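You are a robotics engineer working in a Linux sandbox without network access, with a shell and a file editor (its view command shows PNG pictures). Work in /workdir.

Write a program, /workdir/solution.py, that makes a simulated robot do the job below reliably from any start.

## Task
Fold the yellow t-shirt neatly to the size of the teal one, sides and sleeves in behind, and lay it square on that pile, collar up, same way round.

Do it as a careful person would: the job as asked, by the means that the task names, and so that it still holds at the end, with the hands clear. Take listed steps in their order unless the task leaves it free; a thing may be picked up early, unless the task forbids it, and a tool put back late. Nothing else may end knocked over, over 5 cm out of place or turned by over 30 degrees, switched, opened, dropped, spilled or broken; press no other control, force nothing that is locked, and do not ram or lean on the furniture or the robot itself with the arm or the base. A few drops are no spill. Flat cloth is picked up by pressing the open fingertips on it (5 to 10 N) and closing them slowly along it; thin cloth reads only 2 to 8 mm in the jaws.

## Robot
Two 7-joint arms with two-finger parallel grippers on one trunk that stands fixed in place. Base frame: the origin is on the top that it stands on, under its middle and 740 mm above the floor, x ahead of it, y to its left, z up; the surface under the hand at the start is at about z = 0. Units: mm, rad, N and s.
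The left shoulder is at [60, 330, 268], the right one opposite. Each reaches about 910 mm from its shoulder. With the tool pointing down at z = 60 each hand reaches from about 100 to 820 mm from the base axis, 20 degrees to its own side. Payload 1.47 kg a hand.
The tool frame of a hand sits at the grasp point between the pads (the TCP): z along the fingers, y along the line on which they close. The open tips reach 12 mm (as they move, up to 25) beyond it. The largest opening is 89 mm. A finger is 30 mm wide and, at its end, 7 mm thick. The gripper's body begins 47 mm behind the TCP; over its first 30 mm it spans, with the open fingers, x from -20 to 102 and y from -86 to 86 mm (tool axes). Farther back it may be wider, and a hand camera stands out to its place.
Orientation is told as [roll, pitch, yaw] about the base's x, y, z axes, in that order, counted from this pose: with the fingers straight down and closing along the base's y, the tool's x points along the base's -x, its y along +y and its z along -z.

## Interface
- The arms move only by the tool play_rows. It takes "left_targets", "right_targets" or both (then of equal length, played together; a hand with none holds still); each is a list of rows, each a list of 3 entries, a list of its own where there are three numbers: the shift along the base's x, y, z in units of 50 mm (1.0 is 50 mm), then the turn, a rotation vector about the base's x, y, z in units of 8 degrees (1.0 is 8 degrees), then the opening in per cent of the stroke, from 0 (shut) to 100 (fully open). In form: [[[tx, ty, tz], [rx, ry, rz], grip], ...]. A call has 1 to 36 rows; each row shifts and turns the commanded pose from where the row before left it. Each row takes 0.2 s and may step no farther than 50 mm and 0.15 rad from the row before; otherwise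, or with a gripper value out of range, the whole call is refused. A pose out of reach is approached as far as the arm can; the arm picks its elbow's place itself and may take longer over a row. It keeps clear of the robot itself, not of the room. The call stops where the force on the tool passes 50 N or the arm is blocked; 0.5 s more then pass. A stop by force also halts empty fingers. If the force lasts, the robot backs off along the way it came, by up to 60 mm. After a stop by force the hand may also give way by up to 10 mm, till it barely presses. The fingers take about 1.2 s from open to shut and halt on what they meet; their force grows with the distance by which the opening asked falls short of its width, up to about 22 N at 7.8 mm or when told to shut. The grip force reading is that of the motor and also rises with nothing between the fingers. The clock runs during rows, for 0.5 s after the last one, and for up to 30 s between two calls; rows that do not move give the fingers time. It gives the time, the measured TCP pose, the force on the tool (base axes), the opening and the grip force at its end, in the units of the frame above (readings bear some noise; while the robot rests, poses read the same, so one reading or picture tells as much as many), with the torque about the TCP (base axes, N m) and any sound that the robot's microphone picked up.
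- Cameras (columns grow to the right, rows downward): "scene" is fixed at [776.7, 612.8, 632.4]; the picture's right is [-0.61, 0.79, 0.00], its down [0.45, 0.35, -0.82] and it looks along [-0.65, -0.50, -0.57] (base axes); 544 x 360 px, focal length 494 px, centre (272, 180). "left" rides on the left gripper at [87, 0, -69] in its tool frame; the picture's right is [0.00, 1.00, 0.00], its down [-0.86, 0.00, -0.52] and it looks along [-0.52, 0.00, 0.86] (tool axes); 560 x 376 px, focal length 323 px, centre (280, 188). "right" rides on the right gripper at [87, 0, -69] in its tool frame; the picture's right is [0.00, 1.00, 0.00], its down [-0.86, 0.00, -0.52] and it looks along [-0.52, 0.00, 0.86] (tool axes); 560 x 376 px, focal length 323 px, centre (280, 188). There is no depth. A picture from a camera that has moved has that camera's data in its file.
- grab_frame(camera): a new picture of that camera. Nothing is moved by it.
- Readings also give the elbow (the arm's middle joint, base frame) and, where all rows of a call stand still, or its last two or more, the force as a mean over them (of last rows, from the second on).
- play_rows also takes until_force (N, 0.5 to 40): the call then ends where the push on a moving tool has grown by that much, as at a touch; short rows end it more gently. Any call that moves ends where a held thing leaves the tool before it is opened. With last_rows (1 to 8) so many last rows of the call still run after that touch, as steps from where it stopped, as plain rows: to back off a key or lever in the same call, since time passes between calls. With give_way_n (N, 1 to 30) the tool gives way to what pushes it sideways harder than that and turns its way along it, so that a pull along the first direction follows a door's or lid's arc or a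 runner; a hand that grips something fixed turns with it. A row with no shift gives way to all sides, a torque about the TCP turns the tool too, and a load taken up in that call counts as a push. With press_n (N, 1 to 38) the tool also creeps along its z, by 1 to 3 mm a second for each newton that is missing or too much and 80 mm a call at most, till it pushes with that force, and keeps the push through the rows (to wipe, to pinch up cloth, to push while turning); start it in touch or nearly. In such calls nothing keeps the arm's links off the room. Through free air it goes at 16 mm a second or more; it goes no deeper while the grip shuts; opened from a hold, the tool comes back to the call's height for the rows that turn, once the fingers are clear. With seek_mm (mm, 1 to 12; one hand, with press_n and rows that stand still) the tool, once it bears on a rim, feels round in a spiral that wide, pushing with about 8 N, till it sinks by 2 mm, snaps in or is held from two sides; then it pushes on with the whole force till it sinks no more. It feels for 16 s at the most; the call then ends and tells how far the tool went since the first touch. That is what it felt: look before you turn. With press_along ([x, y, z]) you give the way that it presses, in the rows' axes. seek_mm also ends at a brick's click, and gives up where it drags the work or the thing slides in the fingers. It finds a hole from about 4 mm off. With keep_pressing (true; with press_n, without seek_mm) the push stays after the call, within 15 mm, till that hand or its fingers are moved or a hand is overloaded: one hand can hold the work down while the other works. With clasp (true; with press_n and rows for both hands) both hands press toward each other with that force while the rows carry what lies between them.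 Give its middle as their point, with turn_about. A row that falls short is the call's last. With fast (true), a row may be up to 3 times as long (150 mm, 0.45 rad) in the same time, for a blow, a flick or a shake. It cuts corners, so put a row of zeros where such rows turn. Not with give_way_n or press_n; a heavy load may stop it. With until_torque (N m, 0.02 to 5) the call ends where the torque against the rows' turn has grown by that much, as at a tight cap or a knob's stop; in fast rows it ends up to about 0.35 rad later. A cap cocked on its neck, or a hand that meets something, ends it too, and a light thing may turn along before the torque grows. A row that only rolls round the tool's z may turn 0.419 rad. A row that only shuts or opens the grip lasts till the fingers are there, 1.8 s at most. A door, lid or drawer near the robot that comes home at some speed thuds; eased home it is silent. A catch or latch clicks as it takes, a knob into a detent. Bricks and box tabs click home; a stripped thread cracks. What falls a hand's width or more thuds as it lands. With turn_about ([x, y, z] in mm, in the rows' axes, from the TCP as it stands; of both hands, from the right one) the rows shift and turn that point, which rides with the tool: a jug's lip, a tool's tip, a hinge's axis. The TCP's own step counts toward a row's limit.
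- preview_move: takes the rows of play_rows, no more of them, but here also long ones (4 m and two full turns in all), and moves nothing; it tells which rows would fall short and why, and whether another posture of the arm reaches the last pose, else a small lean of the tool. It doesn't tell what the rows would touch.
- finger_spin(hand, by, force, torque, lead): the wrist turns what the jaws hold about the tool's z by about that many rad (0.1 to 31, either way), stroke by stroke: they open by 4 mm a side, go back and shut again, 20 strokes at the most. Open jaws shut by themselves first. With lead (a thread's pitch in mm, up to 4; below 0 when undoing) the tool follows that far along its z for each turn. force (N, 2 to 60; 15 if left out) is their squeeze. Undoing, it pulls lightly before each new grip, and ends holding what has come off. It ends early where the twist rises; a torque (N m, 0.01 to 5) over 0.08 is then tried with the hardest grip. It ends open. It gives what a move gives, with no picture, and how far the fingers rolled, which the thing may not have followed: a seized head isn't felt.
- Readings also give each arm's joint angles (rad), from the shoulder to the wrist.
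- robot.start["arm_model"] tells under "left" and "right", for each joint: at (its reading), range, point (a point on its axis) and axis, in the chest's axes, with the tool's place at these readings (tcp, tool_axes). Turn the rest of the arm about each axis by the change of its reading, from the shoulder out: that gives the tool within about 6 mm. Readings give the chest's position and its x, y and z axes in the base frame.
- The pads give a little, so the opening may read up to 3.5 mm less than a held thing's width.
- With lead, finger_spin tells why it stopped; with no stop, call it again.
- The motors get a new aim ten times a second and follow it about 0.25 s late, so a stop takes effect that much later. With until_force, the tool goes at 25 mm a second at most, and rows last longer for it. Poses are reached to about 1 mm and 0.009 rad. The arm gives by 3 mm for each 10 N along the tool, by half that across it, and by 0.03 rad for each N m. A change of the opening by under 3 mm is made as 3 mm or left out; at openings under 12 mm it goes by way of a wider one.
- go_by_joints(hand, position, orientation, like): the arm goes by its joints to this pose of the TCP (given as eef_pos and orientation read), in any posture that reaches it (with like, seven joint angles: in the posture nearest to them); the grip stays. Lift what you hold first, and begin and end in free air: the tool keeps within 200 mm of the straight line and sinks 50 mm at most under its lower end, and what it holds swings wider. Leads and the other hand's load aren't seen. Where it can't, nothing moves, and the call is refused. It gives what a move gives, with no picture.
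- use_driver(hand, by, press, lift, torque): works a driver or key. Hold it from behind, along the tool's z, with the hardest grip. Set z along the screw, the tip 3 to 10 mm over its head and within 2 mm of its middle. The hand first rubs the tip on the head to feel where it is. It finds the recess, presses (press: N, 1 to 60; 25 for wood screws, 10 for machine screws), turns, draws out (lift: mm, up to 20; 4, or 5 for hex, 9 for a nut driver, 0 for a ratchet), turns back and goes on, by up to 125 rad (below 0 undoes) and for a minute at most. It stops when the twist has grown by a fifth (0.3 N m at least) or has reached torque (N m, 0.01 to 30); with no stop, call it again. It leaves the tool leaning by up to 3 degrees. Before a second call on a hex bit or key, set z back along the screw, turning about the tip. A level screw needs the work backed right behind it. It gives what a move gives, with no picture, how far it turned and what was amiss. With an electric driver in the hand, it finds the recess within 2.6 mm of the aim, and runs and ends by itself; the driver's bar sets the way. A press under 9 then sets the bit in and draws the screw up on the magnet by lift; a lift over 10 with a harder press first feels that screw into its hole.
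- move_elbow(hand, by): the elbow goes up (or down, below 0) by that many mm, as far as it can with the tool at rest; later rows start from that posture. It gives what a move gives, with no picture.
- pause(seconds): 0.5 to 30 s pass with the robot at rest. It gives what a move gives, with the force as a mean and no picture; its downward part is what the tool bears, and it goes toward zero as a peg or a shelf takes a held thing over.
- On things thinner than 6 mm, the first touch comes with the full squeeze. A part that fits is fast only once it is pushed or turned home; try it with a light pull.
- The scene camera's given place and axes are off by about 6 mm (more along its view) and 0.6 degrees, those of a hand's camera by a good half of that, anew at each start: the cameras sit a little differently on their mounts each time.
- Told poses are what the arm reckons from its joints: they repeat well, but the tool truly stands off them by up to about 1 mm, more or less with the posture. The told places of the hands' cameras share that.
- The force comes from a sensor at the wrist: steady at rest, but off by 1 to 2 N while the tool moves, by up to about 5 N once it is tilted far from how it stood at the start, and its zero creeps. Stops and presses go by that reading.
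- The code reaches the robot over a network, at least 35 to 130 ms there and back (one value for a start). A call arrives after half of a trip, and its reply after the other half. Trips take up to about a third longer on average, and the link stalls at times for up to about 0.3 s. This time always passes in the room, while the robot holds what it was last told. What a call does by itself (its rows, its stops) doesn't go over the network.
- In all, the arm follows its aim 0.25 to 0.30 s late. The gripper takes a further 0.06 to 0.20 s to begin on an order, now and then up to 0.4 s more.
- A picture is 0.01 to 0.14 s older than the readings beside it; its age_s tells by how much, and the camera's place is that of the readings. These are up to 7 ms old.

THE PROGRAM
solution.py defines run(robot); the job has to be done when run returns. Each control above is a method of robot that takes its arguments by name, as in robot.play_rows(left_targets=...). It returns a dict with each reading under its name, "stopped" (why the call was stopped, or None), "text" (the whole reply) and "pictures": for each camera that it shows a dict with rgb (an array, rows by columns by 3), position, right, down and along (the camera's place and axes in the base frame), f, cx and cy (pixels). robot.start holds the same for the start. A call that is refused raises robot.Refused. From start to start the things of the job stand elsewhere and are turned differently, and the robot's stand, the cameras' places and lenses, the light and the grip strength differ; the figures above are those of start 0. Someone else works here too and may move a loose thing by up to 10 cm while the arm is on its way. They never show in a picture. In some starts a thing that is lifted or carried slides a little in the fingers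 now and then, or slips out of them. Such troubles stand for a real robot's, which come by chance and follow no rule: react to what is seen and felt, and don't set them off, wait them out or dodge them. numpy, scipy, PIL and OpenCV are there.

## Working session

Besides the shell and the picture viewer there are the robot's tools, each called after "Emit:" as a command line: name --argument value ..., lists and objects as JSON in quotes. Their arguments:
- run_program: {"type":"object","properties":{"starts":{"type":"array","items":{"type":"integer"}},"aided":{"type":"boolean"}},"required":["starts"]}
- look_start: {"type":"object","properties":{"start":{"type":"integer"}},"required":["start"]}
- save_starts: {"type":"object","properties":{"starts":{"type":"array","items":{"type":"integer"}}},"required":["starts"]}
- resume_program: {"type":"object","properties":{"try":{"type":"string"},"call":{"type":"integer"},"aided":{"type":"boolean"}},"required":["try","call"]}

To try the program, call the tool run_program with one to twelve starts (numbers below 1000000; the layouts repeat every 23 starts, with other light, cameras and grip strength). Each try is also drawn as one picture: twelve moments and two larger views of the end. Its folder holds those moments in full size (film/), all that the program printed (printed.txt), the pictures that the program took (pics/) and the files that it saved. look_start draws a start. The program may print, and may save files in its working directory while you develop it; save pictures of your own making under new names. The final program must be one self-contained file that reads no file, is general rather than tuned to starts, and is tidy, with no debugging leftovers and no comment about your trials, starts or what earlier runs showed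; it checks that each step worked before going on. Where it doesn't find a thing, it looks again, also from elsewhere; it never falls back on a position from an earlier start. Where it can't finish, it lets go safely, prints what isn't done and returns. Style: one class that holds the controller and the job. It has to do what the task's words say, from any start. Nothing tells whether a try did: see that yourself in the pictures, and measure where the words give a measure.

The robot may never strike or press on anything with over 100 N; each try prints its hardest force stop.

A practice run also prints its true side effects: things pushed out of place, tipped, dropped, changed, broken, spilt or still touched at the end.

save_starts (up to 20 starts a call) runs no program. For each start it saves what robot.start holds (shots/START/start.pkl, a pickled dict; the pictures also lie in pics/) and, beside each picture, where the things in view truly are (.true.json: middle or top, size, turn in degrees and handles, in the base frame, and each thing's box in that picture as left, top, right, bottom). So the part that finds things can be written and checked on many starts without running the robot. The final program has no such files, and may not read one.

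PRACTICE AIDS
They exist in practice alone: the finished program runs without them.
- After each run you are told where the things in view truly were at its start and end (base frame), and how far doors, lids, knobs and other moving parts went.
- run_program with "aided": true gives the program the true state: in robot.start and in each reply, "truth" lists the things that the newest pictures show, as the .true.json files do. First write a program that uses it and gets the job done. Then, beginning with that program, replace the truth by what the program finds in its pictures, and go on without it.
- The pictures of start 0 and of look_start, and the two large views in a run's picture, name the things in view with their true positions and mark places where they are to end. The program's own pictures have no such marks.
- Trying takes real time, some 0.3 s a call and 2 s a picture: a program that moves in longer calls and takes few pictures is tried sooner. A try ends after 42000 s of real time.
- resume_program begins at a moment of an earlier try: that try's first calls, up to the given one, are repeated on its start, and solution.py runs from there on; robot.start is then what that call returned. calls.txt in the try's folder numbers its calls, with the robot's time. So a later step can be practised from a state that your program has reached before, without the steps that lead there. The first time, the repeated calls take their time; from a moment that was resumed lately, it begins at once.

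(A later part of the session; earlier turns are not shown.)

View /tmp/s0.png

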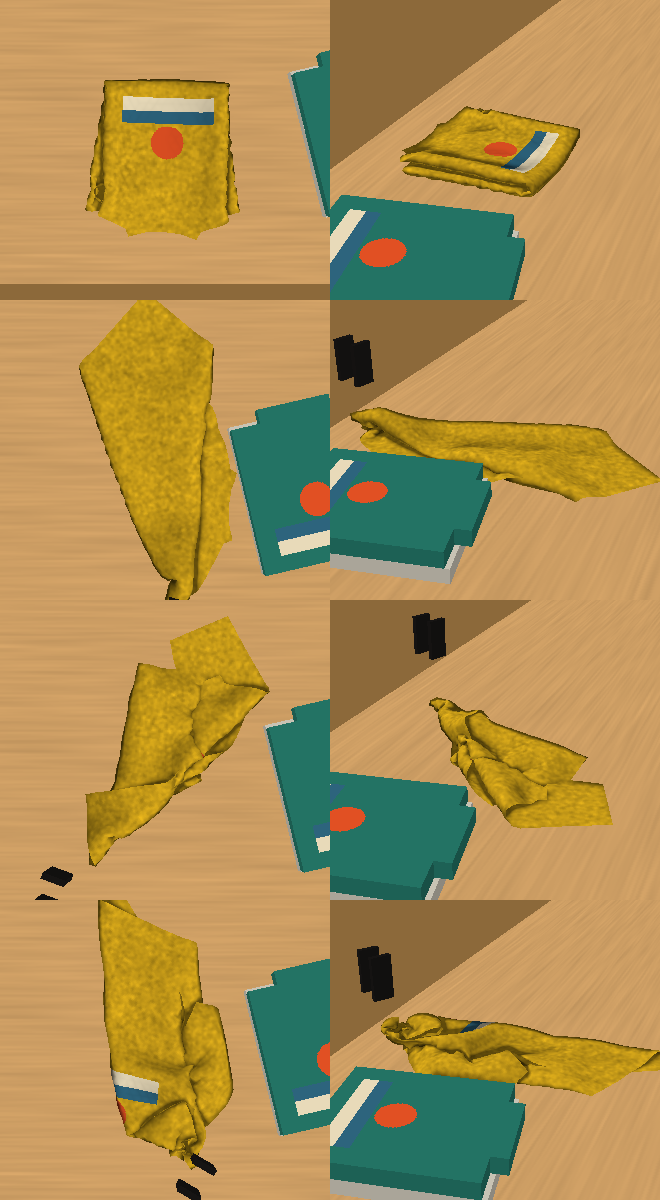

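View /tmp/s.png

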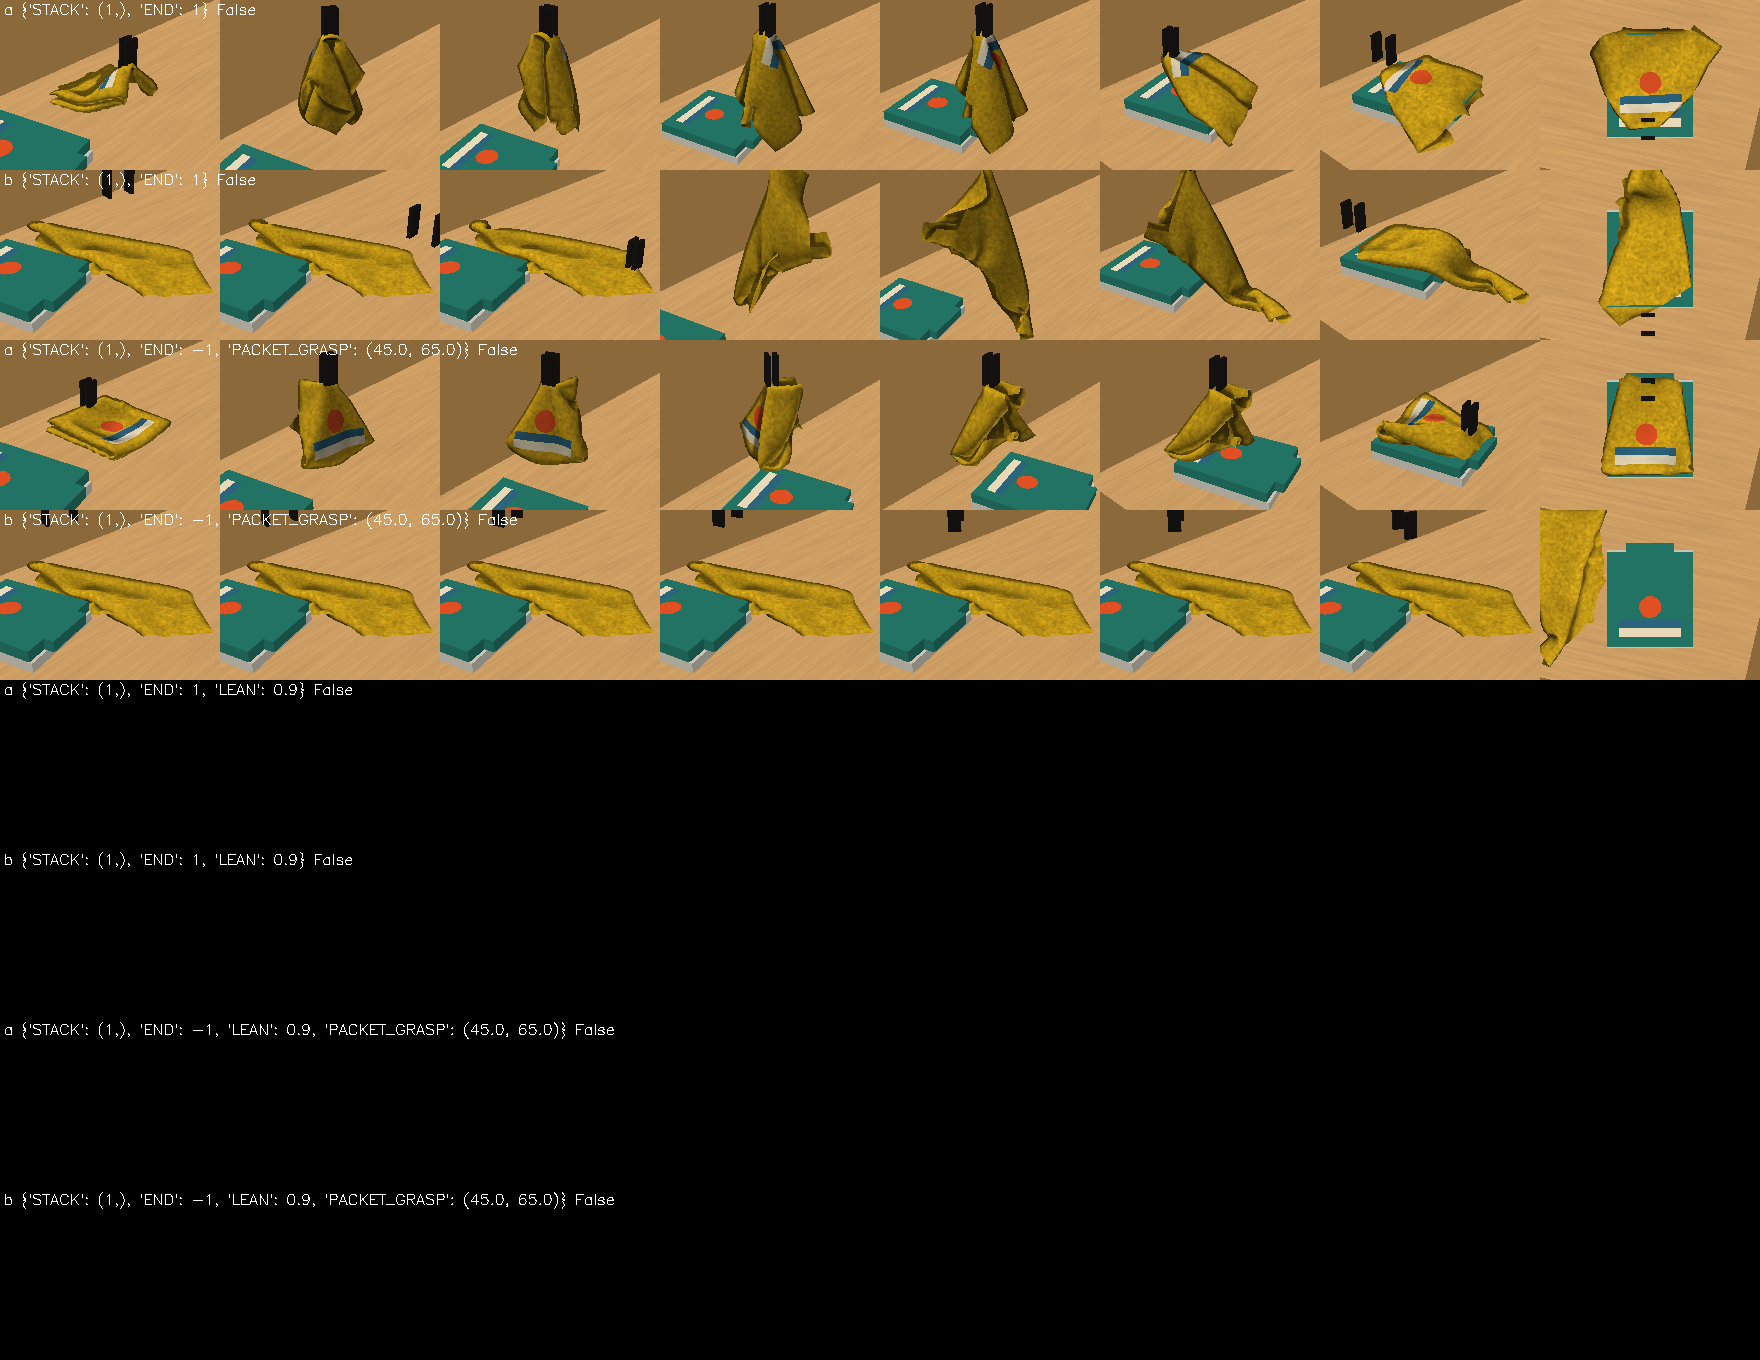

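```bash
cd /workdir && wc -l main.py devtail.py && sed -n 1,520p main.py
```

```text
 1038 main.py
  104 devtail.py
 1142 total
"""Spread the yellow t-shirt, fold it to the size of the teal one and lay it on that pile.

Places and directions on the table are complex numbers, x + iy in mm.  Places on the shirt are
u + iv: u across from its middle, v down from its collar.  A Frame maps the one to the other.
"""
import contextlib
import itertools
from collections import namedtuple

import cv2
import numpy as np
from scipy.spatial import cKDTree
from scipy.spatial.transform import Rotation

HANDS = ("left", "right")
OTHER = {"left": "right", "right": "left"}
SIDE = {"left": 1, "right": -1}
DOWN = np.diag([-1.0, 1.0, -1.0])
STROKE = 89.0
TIP = 24.0
FINGER = 7.0
HOVER = 75.0
PILE_TOP = 42.0

CELL = 2.0
CORNER = -200 - 900j
GRID = CORNER + CELL * (np.arange(640)[:, None] + 1j * np.arange(1000))

COLLAR, SHOULDER, SLEEVE, CUFF, ARMPIT, HEM = 49 + 0j, 140 + 44j, 248 + 112j, 204 + 196j, 160 + 186j, 158 + 437j
HALF = np.array([10j, COLLAR, 55 + 12j, SHOULDER, SLEEVE, CUFF, ARMPIT, HEM])
PATTERN = np.r_[HALF, -HALF[:0:-1].conj()]

Pose = namedtuple("Pose", "at height yaw lean gap", defaults=(None, None, None, None, None))
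Grasp = namedtuple("Grasp", "edge out depth gap")
Lay = namedtuple("Lay", "cost grasps frame side span length")
View = namedtuple("View", "seen cloth ink teal rim")


class Hitch(Exception):
    """A step did not work out."""


class Frame(namedtuple("Frame", "origin turn")):
    def world(self, w):
        return self.origin + self.turn * w

    def local(self, z):
        return (z - self.origin) / self.turn


def unit(z):
    return z / np.maximum(np.abs(z), 1e-9)


def along(z, direction):
    return (z * np.conj(direction)).real


def across(z, direction):
    return (z * np.conj(direction)).imag


def flank(w, side):
    return side * np.real(w) + 1j * np.imag(w)


def xy(z):
    return np.stack([np.real(z), np.imag(z)], -1)


def nearest(angle, to, period=2 * np.pi):
    return to + (angle - to + period / 2) % period - period / 2


def short(margin, wanted=0.0):
    return np.maximum(wanted - margin, 0.0)


def pinch_cost(margin):
    return short(margin, 12) + 0.1 * short(margin, 70)


def best_few(cost, frames, count):
    """Indices of the cheapest frames that differ clearly from one another."""
    cost, found = cost.copy(), []
    for _ in range(count):
        found.append(cost.argmin())
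        cost[np.abs(frames.origin - frames.origin[found[-1]]) + 150 * np.abs(frames.turn - frames.turn[found[-1]]) < 80] = np.inf
    return found


def off_segment(z, a, b):
    return np.abs(a + (b - a) * np.clip(((z - a) / (b - a + 1e-9)).real, 0, 1) - z)


def trace(polygon, step):
    """Evenly spaced points round a closed polygon."""
    loop = np.r_[polygon, polygon[:1]]
    length = np.r_[0, np.cumsum(np.abs(np.diff(loop)))]
    return np.interp(np.arange(0, length[-1] - step / 2, step), length, loop)


def cells(z):
    k = (np.asarray(z) - CORNER) / CELL
    return (np.rint(k.real).astype(int).clip(0, GRID.shape[0] - 1),
            np.rint(k.imag).astype(int).clip(0, GRID.shape[1] - 1))


def paint(polygon):
    rows, columns = cells(polygon)
    return cv2.fillPoly(np.zeros(GRID.shape, np.uint8), [np.c_[columns, rows].astype(np.int32)], 1) > 0


def morph(mask, operation, size):
    disc = cv2.getStructuringElement(cv2.MORPH_ELLIPSE, (int(size / CELL) | 1,) * 2)
    return cv2.morphologyEx(mask.astype(np.uint8), operation, disc) > 0


def outline(mask):
    """The anticlockwise rim of the largest patch in a map, or None."""
    contours = cv2.findContours(mask.astype(np.uint8), cv2.RETR_EXTERNAL, cv2.CHAIN_APPROX_NONE)[0]
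    contour = max(contours, key=cv2.contourArea, default=None)
    if contour is None or cv2.contourArea(contour) * CELL ** 2 < 900:
        return None
    rim = GRID[contour[:, 0, 1], contour[:, 0, 0]]
    rim = (np.roll(rim, 1) + rim + np.roll(rim, -1)) / 3
    return trace(rim if across(np.roll(rim, -1), rim).sum() > 0 else rim[::-1], 4.0)


def corners(rim, reach=7, least=0.6):
    """Place, outward direction and sharpness of the convex corners of a rim."""
    ahead, behind = unit(np.roll(rim, -reach) - rim), unit(rim - np.roll(rim, reach))
    bend = np.angle(ahead * behind.conj())
    peak = np.max([np.roll(bend, k) for k in range(-reach, reach + 1)], axis=0)
    return [(rim[k], unit(behind[k] - ahead[k]), bend[k]) for k in np.nonzero((bend == peak) & (bend > least))[0]]


def register(rim, shape, frame, limits=(30, 20, 14, 10, 8, 8)):
    """Move a frame so that the polygon lies on the rim; gives the frame and the rim points that agree."""
    points = trace(shape, 4.0)
    tangents, tree = unit(np.roll(points, -1) - np.roll(points, 1)), cKDTree(xy(points))
    heading = unit(np.roll(rim, -3) - np.roll(rim, 3))
    for limit in limits:
        w = frame.local(rim)
        distance, k = tree.query(xy(w))
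        agree = (distance < limit) & (along(heading / frame.turn, tangents[k]) > 0.9)
        if agree.sum() < 10:
            break
        w, k = w[agree], k[agree]
        middle, normal = w.mean(), 1j * tangents[k]
        system = np.c_[normal.real, normal.imag, along(1j * (w - middle), normal) / 100]
        step = np.linalg.solve(system.T @ system + np.eye(3), system.T @ along(w - points[k], normal))
        twist = np.exp(1j * step[2] / 100)
        frame = Frame(frame.world(middle * (1 - twist) + step[0] + 1j * step[1]), frame.turn * twist)
    return frame, agree


class ShirtFolder:
    PRESS = 7.0
    SIDE_GRASP = (20.0, 34.0)
    HEM_GRASP = (24.0, 40.0)
    PACKET_GRASP = (28.0, 48.0)
    CORNER_GRASP = (34.0, 50.0)
    TOGETHER = True
    WIPE = 1.0
    ROLL = 0.0
    ARC = 0.33
    ALLOW = 3.0
    TWO_HALF = True
    HALF_END = -1
    HALF_ALLOW = 6.0
    HALF_ARC = 0.3
    HALF_WIPE = 1.0
    LEAN = 0.0
    STACK = (2, 1)
    END = -1
    PEEL = 110.0
    OVERSHOOT = 0.0
    DRAG = 5.0
    DROP = 22.0
    MISFIT = 45.0
    STEPS = 20

    def __init__(self, robot):
        self.robot = robot
        self.state = robot.start
        self.base = {h: complex(*robot.start["arm_model"][h]["point"][0][:2]) for h in HANDS}
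        self.gap = {h: STROKE for h in HANDS}
        self.holding = set()
        self.edges = []
        self.pile = None
        self.size = None
        self.view = None
        self.spot = None
        self.ends = []
        self.draws = 0
        self.frame = None
        self.folds = None

    # ------------------------------------------------------------------ moving

    def bearing(self, hand, at):
        return np.angle(at - self.base[hand])

    def tool(self, hand):
        """Measured place and rotation of the tool frame."""
        turn = Rotation.from_euler("xyz", self.state[hand + "_orientation"]).as_matrix() @ DOWN
        return np.array(self.state[hand + "_eef_pos"], float), turn

    def pose(self, hand):
        """Measured pose: the fingertips' place, the side the camera is on and the way the fingers lean."""
        place, turn = self.tool(hand)
        tip = place + TIP * turn[:, 2]
        at = complex(*tip[:2])
        lean = unit(complex(*turn[:2, 2])) * np.arccos(np.clip(-turn[2, 2], -1, 1))
        upright = Rotation.from_rotvec([-lean.imag, lean.real, 0]).apply(turn[:, 0])
        wound = self.bearing(hand, at) + SIDE[hand] * self.state[hand + "_joint angles"][6]
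        return Pose(at, tip[2], nearest(np.arctan2(upright[1], upright[0]), wound), lean, self.gap[hand])

    @staticmethod
    def tool_at(pose):
        turn = Rotation.from_rotvec([pose.lean.imag, -pose.lean.real, 0]) * Rotation.from_euler("z", pose.yaw + np.pi)
        turn = turn.as_matrix() @ DOWN
        return np.r_[xy(pose.at), pose.height] - TIP * turn[:, 2], turn

    def stretch_lean(self, hand, at, height):
        """The least outward lean of the fingers with which the arm reaches a place."""
        lean = np.radians(np.arange(0, 71))
        out = abs(at - self.base[hand]) - 271 * np.sin(lean) - 76 * np.cos(lean)
        up = height - 268 + 271 * np.cos(lean) - 76 * np.sin(lean)
        return lean[np.argmin(np.maximum(np.hypot(out, up), 615))] * unit(at - self.base[hand])

    def complete(self, hand, path):
        """Fill what the poses of a path leave open from the pose before; the lean comes from the reach."""
        poses = [self.pose(hand)]
        for pose in path:
            lean = pose.lean
            pose = Pose(*(old if new is None else new for new, old in zip(pose, poses[-1])))
            if lean is None:
                pose = pose._replace(lean=self.stretch_lean(hand, pose.at, pose.height))
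            poses.append(pose)
        return poses

    def rows(self, paths, step, turn, dwell=0):
        """Rows for play_rows that take the hands along paths of equally many poses."""
        poses = {h: self.complete(h, path) for h, path in paths.items()}
        rows = {h: [] for h in paths}
        last = {h: self.tool(h) for h in paths}
        for k in range(len(next(iter(paths.values())))):
            legs = {h: (poses[h][k], poses[h][k + 1]) for h in paths}
            count = int(max(max(np.hypot(abs(b.at - a.at), b.height - a.height) / step,
                                (abs(b.yaw - a.yaw) + abs(b.lean - a.lean)) / turn) for a, b in legs.values())) + 1
            for (h, (a, b)), share in itertools.product(legs.items(), np.arange(1, count + 1) / count):
                place, rotation = self.tool_at(Pose(*(p + (q - p) * share for p, q in zip(a, b))))
                spin = Rotation.from_matrix(rotation @ last[h][1].T).as_rotvec(degrees=True)
                rows[h].append([((place - last[h][0]) / 50).tolist(), (spin / 8).tolist(), float(b.gap / STROKE * 100)])
                last[h] = place, rotation
        return {h: r + [[[0, 0, 0], [0, 0, 0], r[-1][2]]] * dwell for h, r in rows.items()}

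    def play(self, rows, **options):
        for k in range(0, len(next(iter(rows.values()))), 36):
            part = {h: r[k:k + 36] for h, r in rows.items()}
            self.state = self.robot.play_rows(**{h + "_targets": r for h, r in part.items()}, **options)
            self.gap.update({h: r[-1][2] * STROKE / 100 for h, r in part.items()})
            if self.state["stopped"]:
                if "until_force" in options:
                    return
                raise Hitch(self.state["stopped"])

    def move(self, paths, step=45.0, dwell=0, **options):
        """Follow the paths; checks that the hands arrived and still hold what they held."""
        goals = {h: self.complete(h, path)[-1] for h, path in paths.items()}
        self.play(self.rows(paths, step, 0.135, dwell), **options)
        for hand in self.holding:
            if self.gap[hand] == 0 and self.state[hand + "_gripper_width"] < 0.7:
                raise Hitch(f"the cloth slipped from the {hand} hand")
        for hand, goal in goals.items():
            if not options and abs(self.pose(hand).at - goal.at) > 30:
                raise Hitch(f"the {hand} hand fell short")

    def feasible(self, paths):
        rows = self.rows(paths, 400.0, 1.0)
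        try:
            reply = self.robot.preview_move(**{h + "_targets": r[:36] for h, r in rows.items()})
        except self.robot.Refused:
            return True
        return "fall short" not in reply["text"]

    def swing(self, hand, start, end, heights):
        """Poses at the given heights on the way from one place to another, round the arm's base and the mast."""
        base, poses = self.base[hand], []
        for k, height in enumerate(heights):
            share = (k + 1) / (len(heights) + 1)
            radius = np.interp(share, (0, 1), (abs(start - base), abs(end - base)))
            angle = np.interp(share, (0, 1), (self.bearing(hand, start), self.bearing(hand, end)))
            at = base + max(radius, 250) * np.exp(1j * angle)
            poses.append(Pose(max(at.real, min(170, 340 - 1.2 * abs(at.imag))) + 1j * at.imag, height))
        return poses

    def flight(self, hand, goal):
        """Poses that take a hand to a goal, well above the table."""
        now, goal = self.pose(hand), self.complete(hand, [goal])[-1]
        path, shares = [Pose(height=max(now.height, HOVER + 25), lean=now.lean)], np.array([1, 2]) / 3
        heights = np.maximum(now.height + (goal.height - now.height) * shares, HOVER + 45)
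        for share, pose in zip(shares, self.swing(hand, now.at, goal.at, heights)):
            lean = max(now.lean + (goal.lean - now.lean) * share, self.stretch_lean(hand, *pose[:2]), key=abs)
            path.append(pose._replace(yaw=now.yaw + (goal.yaw - now.yaw) * share, lean=lean, gap=goal.gap))
        return path + [goal]

    def rest(self, hand):
        angle = SIDE[hand] * np.radians(50)
        return Pose(self.base[hand] + 310 * np.exp(1j * angle), 300.0, angle, 0j, STROKE)

    def approach(self, goals, then=None):
        """Flight paths to the goals if they, and the paths to follow, can be run; an idle hand makes way."""
        paths = {h: self.flight(h, goal) + (then[h] if then else []) for h, goal in goals.items()}
        idle = [h for h in HANDS if h not in goals and h not in self.holding]
        for hand in idle:
            paths[hand] = self.flight(hand, self.rest(hand)) + [Pose()] * (len(paths[OTHER[hand]]) - 4)
        return {h: path[:4] for h, path in paths.items()} if self.feasible(paths) else None

    def fly(self, goals):
        paths = self.approach(goals)
        if paths is None and not self.holding:
            self.park()
            paths = self.approach(goals)
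        if paths is None:
            raise Hitch("no clear way for the arms")
        self.move(paths)

    def park(self):
        for hands in (HANDS, HANDS[:1], HANDS[1:], HANDS[:1]):
            paths = {h: self.flight(h, self.rest(h)) for h in hands}
            if self.feasible(paths):
                self.move(paths)
                if hands == HANDS:
                    return

    # ------------------------------------------------------------------ seeing

    def picture(self, hand, level=0.0):
        """Maps of one camera's colours on the plane at a height, and of where they are valid."""
        shot = self.robot.grab_frame(camera=hand)["pictures"][hand]
        rgb = np.asarray(shot["rgb"], np.float32)
        rays = np.dstack([GRID.real, GRID.imag, np.full(GRID.shape, level)]) - shot["position"]
        depth = np.maximum(rays @ shot["along"], 1.0)
        columns = (shot["cx"] - 0.5 + shot["f"] * (rays @ shot["right"]) / depth).astype(np.float32)
        rows = (shot["cy"] - 0.5 + shot["f"] * (rays @ shot["down"]) / depth).astype(np.float32)
        free = np.ones(rgb.shape[:2], np.float32)
        if self.gap[hand] < STROKE - 5:
            free[212:] = 0
        finger = np.array([[0, 376], [30, 340], [100, 232], [160, 232], [182, 310], [155, 376]])
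        cv2.fillPoly(free, [finger, finger * [-1, 1] + [rgb.shape[1], 0]], 0)
        return cv2.remap(rgb, columns, rows, cv2.INTER_LINEAR) + 4, cv2.remap(free, columns, rows, cv2.INTER_LINEAR) > 0.99

    def interpret(self, pictures):
        """Sort the colours of pictures into yellow cloth, its print and the teal shirt."""
        votes, count = np.zeros((3,) + GRID.shape), 0
        for rgb, valid in pictures:
            red, green, blue = np.log(cv2.GaussianBlur(rgb, (0, 0), 0.7)).transpose(2, 0, 1)
            warmth, yellowness = red - green, green - blue - 0.7 * (red - green)
            wood = valid & (warmth > 0.05) & (yellowness < 0.55)
            level = np.clip(np.median(yellowness[wood]), 0.15, 0.4) if wood.any() else 0.28
            lit = np.maximum(red, green) > np.log(45)
            yellow = (yellowness > level + 0.33) & (warmth > 0.03) & (red > np.log(28))
            ink = lit & (((warmth > 0.62) & (yellowness < 0.3)) | (green - blue < 0.24))
            votes += np.stack([yellow, ink, (warmth < -0.3) & (green > np.log(30))]) * valid
            count = count + valid
        yellow, ink, teal = votes > 0.49 * np.maximum(count, 1)
        yellow = morph(yellow & (self.on_table(GRID) > -12), cv2.MORPH_OPEN, 6)
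        ink &= morph(yellow, cv2.MORPH_CLOSE, 64)
        rim = outline(morph(yellow | ink, cv2.MORPH_CLOSE, 10))
        cloth = np.zeros(GRID.shape, bool) if rim is None else paint(rim)
        return View(count > 0, cloth, ink & cloth, teal & ~cloth, rim)

    def lookout(self, hand, at, height, back=40.0):
        """A pose, so far back towards the arm's base, from which the camera sees a place above the fingers."""
        base, out = self.base[hand], unit(at - self.base[hand])
        spot = base + np.clip(abs(at - base) - back, 260, 640) * out
        spot = max(spot.real, min(200, 400 - 1.2 * abs(spot.imag))) + 1j * spot.imag
        sight = at - spot - 42 * out
        lean = np.radians(22) * out + unit(sight) * np.arctan2(abs(sight), height + 120)
        lean += out * short(along(lean, out), abs(self.stretch_lean(hand, spot, height)))
        return Pose(spot, height, self.bearing(hand, at), lean, STROKE)

    def nearer_hand(self, at):
        return min(HANDS, key=lambda h: abs(abs(at - self.base[h]) - 400))

    def look(self, at, level=3.0, height=500.0):
        """Map the shirt round a place, from further poses for as long as part of it is out of sight."""
        hand, pictures = self.nearer_hand(at), []
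        for attempt in range(4):
            self.fly({hand: self.lookout(hand, at, height)})
            pictures.append(self.picture(hand, level))
            view = self.view = self.interpret(pictures)
            if view.rim is None:
                break
            hidden = morph(view.cloth, cv2.MORPH_DILATE, 16) & ~view.seen
            if not hidden.any():
                break
            at = GRID[hidden].mean() + 70j * unit(at - self.base[hand]) * (attempt - 1) * (attempt > 0)
        return view

    def survey(self):
        """Look over the whole table for its edges, the pile and the shirt."""
        pictures, views = [], []
        for spot, lean in ((340 + 200j, 31), (310 + 560j, 35), (570 + 200j, 40)):
            spots = {"left": spot, "right": spot.conjugate()}
            self.fly({h: Pose(at, 480.0, self.bearing(h, at), np.radians(lean) * unit(at - self.base[h]), STROKE)
                      for h, at in spots.items()})
            pictures += [self.picture(h) for h in HANDS]
        self.edges = []
        self.find_edges(pictures, [self.interpret([p]) for p in pictures])
        view = self.interpret(pictures)
        teal = outline(view.teal & (self.on_table(GRID) > 0))
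        if teal is None or view.rim is None:
            raise Hitch("the shirt or the pile is not to be seen")
        self.find_pile(teal.mean())
        self.spot = view.rim.mean()

    def find_edges(self, pictures, views):
        """The table's edges are the long straight lines where the brightness falls away from the robot."""
        places, falls = [], []
        for (rgb, valid), view in zip(pictures, views):
            light = cv2.GaussianBlur(cv2.medianBlur(np.log(rgb[::2, ::2, 0]), 5), (0, 0), 1)
            fall = -(np.gradient(light, axis=0) + 1j * np.gradient(light, axis=1))
            bare = morph(valid, cv2.MORPH_ERODE, 36) & ~morph(view.cloth | view.teal, cv2.MORPH_DILATE, 70)
            keep = bare[::2, ::2] & (np.abs(fall) > 0.02)
            places.append(GRID[::2, ::2][keep])
            falls.append(unit(fall[keep]) * np.minimum(np.abs(fall[keep]) / 0.05, 1))
        places, falls = np.concatenate(places), np.concatenate(falls)

        def strongest(normal):
            distance, vote = along(places, normal), along(falls, normal)
            keep = (np.abs(vote) > 0.96 * np.abs(falls)) & (distance > 250) & (self.on_table(places) > -20)
            votes = np.convolve(np.bincount((distance[keep] / 4).astype(int), vote[keep], 400), np.ones(3), "same")
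            return votes.max(), normal, 4.0 * votes.argmax() + 2

        _, normal, distance = max((strongest(np.exp(1j * a)) for a in np.radians(np.arange(-120, 121))), key=lambda e: e[0])
        self.edges.append((normal, distance))
        for side in (1j, -1j, -1):
            votes, side_normal, side_distance = strongest(normal * side)
            if votes > 150:
                self.edges.append((side_normal, side_distance))

    def find_pile(self, at):
        """Measure the top shirt of the pile; its frame has its middle at 0 and its collar towards -v."""
        hand = self.nearer_hand(at)
        for back in (40, 100, -20):
            self.fly({hand: self.lookout(hand, at, 330.0, back)})
            rgb, valid = self.picture(hand, PILE_TOP - 4)
            view = self.interpret([(rgb, valid)])
            rim = outline(morph(view.teal & (self.on_table(GRID) > -20), cv2.MORPH_CLOSE, 12))
            if rim is None:
                continue
            hull = cv2.convexHull(xy(rim).astype(np.float32))
            top, at = paint(hull[:, 0] @ [1, 1j]), rim.mean()
            if (morph(top, cv2.MORPH_DILATE, 12) & ~valid).any():
                continue
            middle, size, angle = cv2.minAreaRect(hull)
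            middle, turn = complex(*middle), np.exp(1j * np.radians(angle))
            printed = GRID[morph(top, cv2.MORPH_ERODE, 24) & ~view.teal & ~view.cloth]
            if min(size) < 150 or not len(printed):
                continue
            quarter = max(range(4), key=lambda k: ((printed.mean() - middle) / (turn * 1j ** k)).imag)
            self.pile = Frame(middle, turn * 1j ** quarter)
            self.size = complex(*(size[::-1] if quarter % 2 else size))
            return
        if self.pile is None:
            raise Hitch("the pile cannot be measured")

    def recognise(self, view, ends):
        """Fit the shirt's pattern to the part of it that was laid down behind the ends let go last."""
        if ends:
            line = unit(ends[1] - ends[0])
            line *= np.sign(across(GRID[view.cloth].mean() - ends[0], line))
        inner = GRID[paint(500 + PATTERN)][::37] - 500
        rim = view.rim[self.on_table(view.rim) > 6]
        best = (-np.inf, None, None)
        for (place, out, _), (corner, bisector, _) in itertools.product(corners(view.rim), corners(trace(PATTERN, 4.0), least=1.1)):
            frame, agree = register(rim, PATTERN, Frame(place - out / bisector * corner, out / bisector))
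            spots = frame.world(inner)
            due = self.on_table(spots) > 6
            if ends:
                due &= across(spots - ends[0], line) > 50
                agree = agree & (across(rim - ends[0], line) > 25)
            score = 4.0 * agree.sum() - 4.0 * (due & ~view.cloth[cells(spots)]).sum()
            if score > best[0]:
                best = (score, frame, agree)
        return best

    # ------------------------------------------------------------------ room and reach

    def on_table(self, z):
        return np.min([distance - along(z, normal) for normal, distance in self.edges] or [np.abs(z) * 0 + 999], axis=0)

    def clear(self, z):
        """Distance from the robot's own feet and from the pile."""
        w = self.pile.local(z)
        pile = np.maximum(np.abs(w.real) - self.size.real / 2, np.abs(w.imag) - self.size.imag / 2) - 8
        return np.min([pile, np.abs(z - 10) - 55] + [np.abs(z - base) - 65 for base in self.base.values()], axis=0)

    def reach(self, hand, z, far=740.0):
        radius = np.abs(z - self.base[hand])
        return np.min([radius - 205, far - radius, np.abs(z) - 130, np.abs(z - self.base[OTHER[hand]]) - 230,
                       np.real(z) - np.minimum(110, 180 - 1.2 * SIDE[hand] * np.imag(z))], axis=0)

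    def pinchable(self, hand, z):
        return np.min([self.reach(hand, z), self.on_table(z) - 22, self.clear(z) - 18], axis=0)

    def apart(self, left, right):
        """By how much the arms clear each other with their hands at these places."""
        a, b = self.base["left"], self.base["right"]
        gap = np.minimum(off_segment(left, b, right), off_segment(right, a, left))
        crossed = (across(b - a, left - a) * across(right - a, left - a) < 0) & \
                  (across(a - b, right - b) * across(left - b, right - b) < 0)
        return np.where(crossed, -gap, gap) - 125

    def by_both(self, left, right):
        return np.min([self.pinchable("left", left), self.pinchable("right", right), self.apart(left, right)], axis=0)
```

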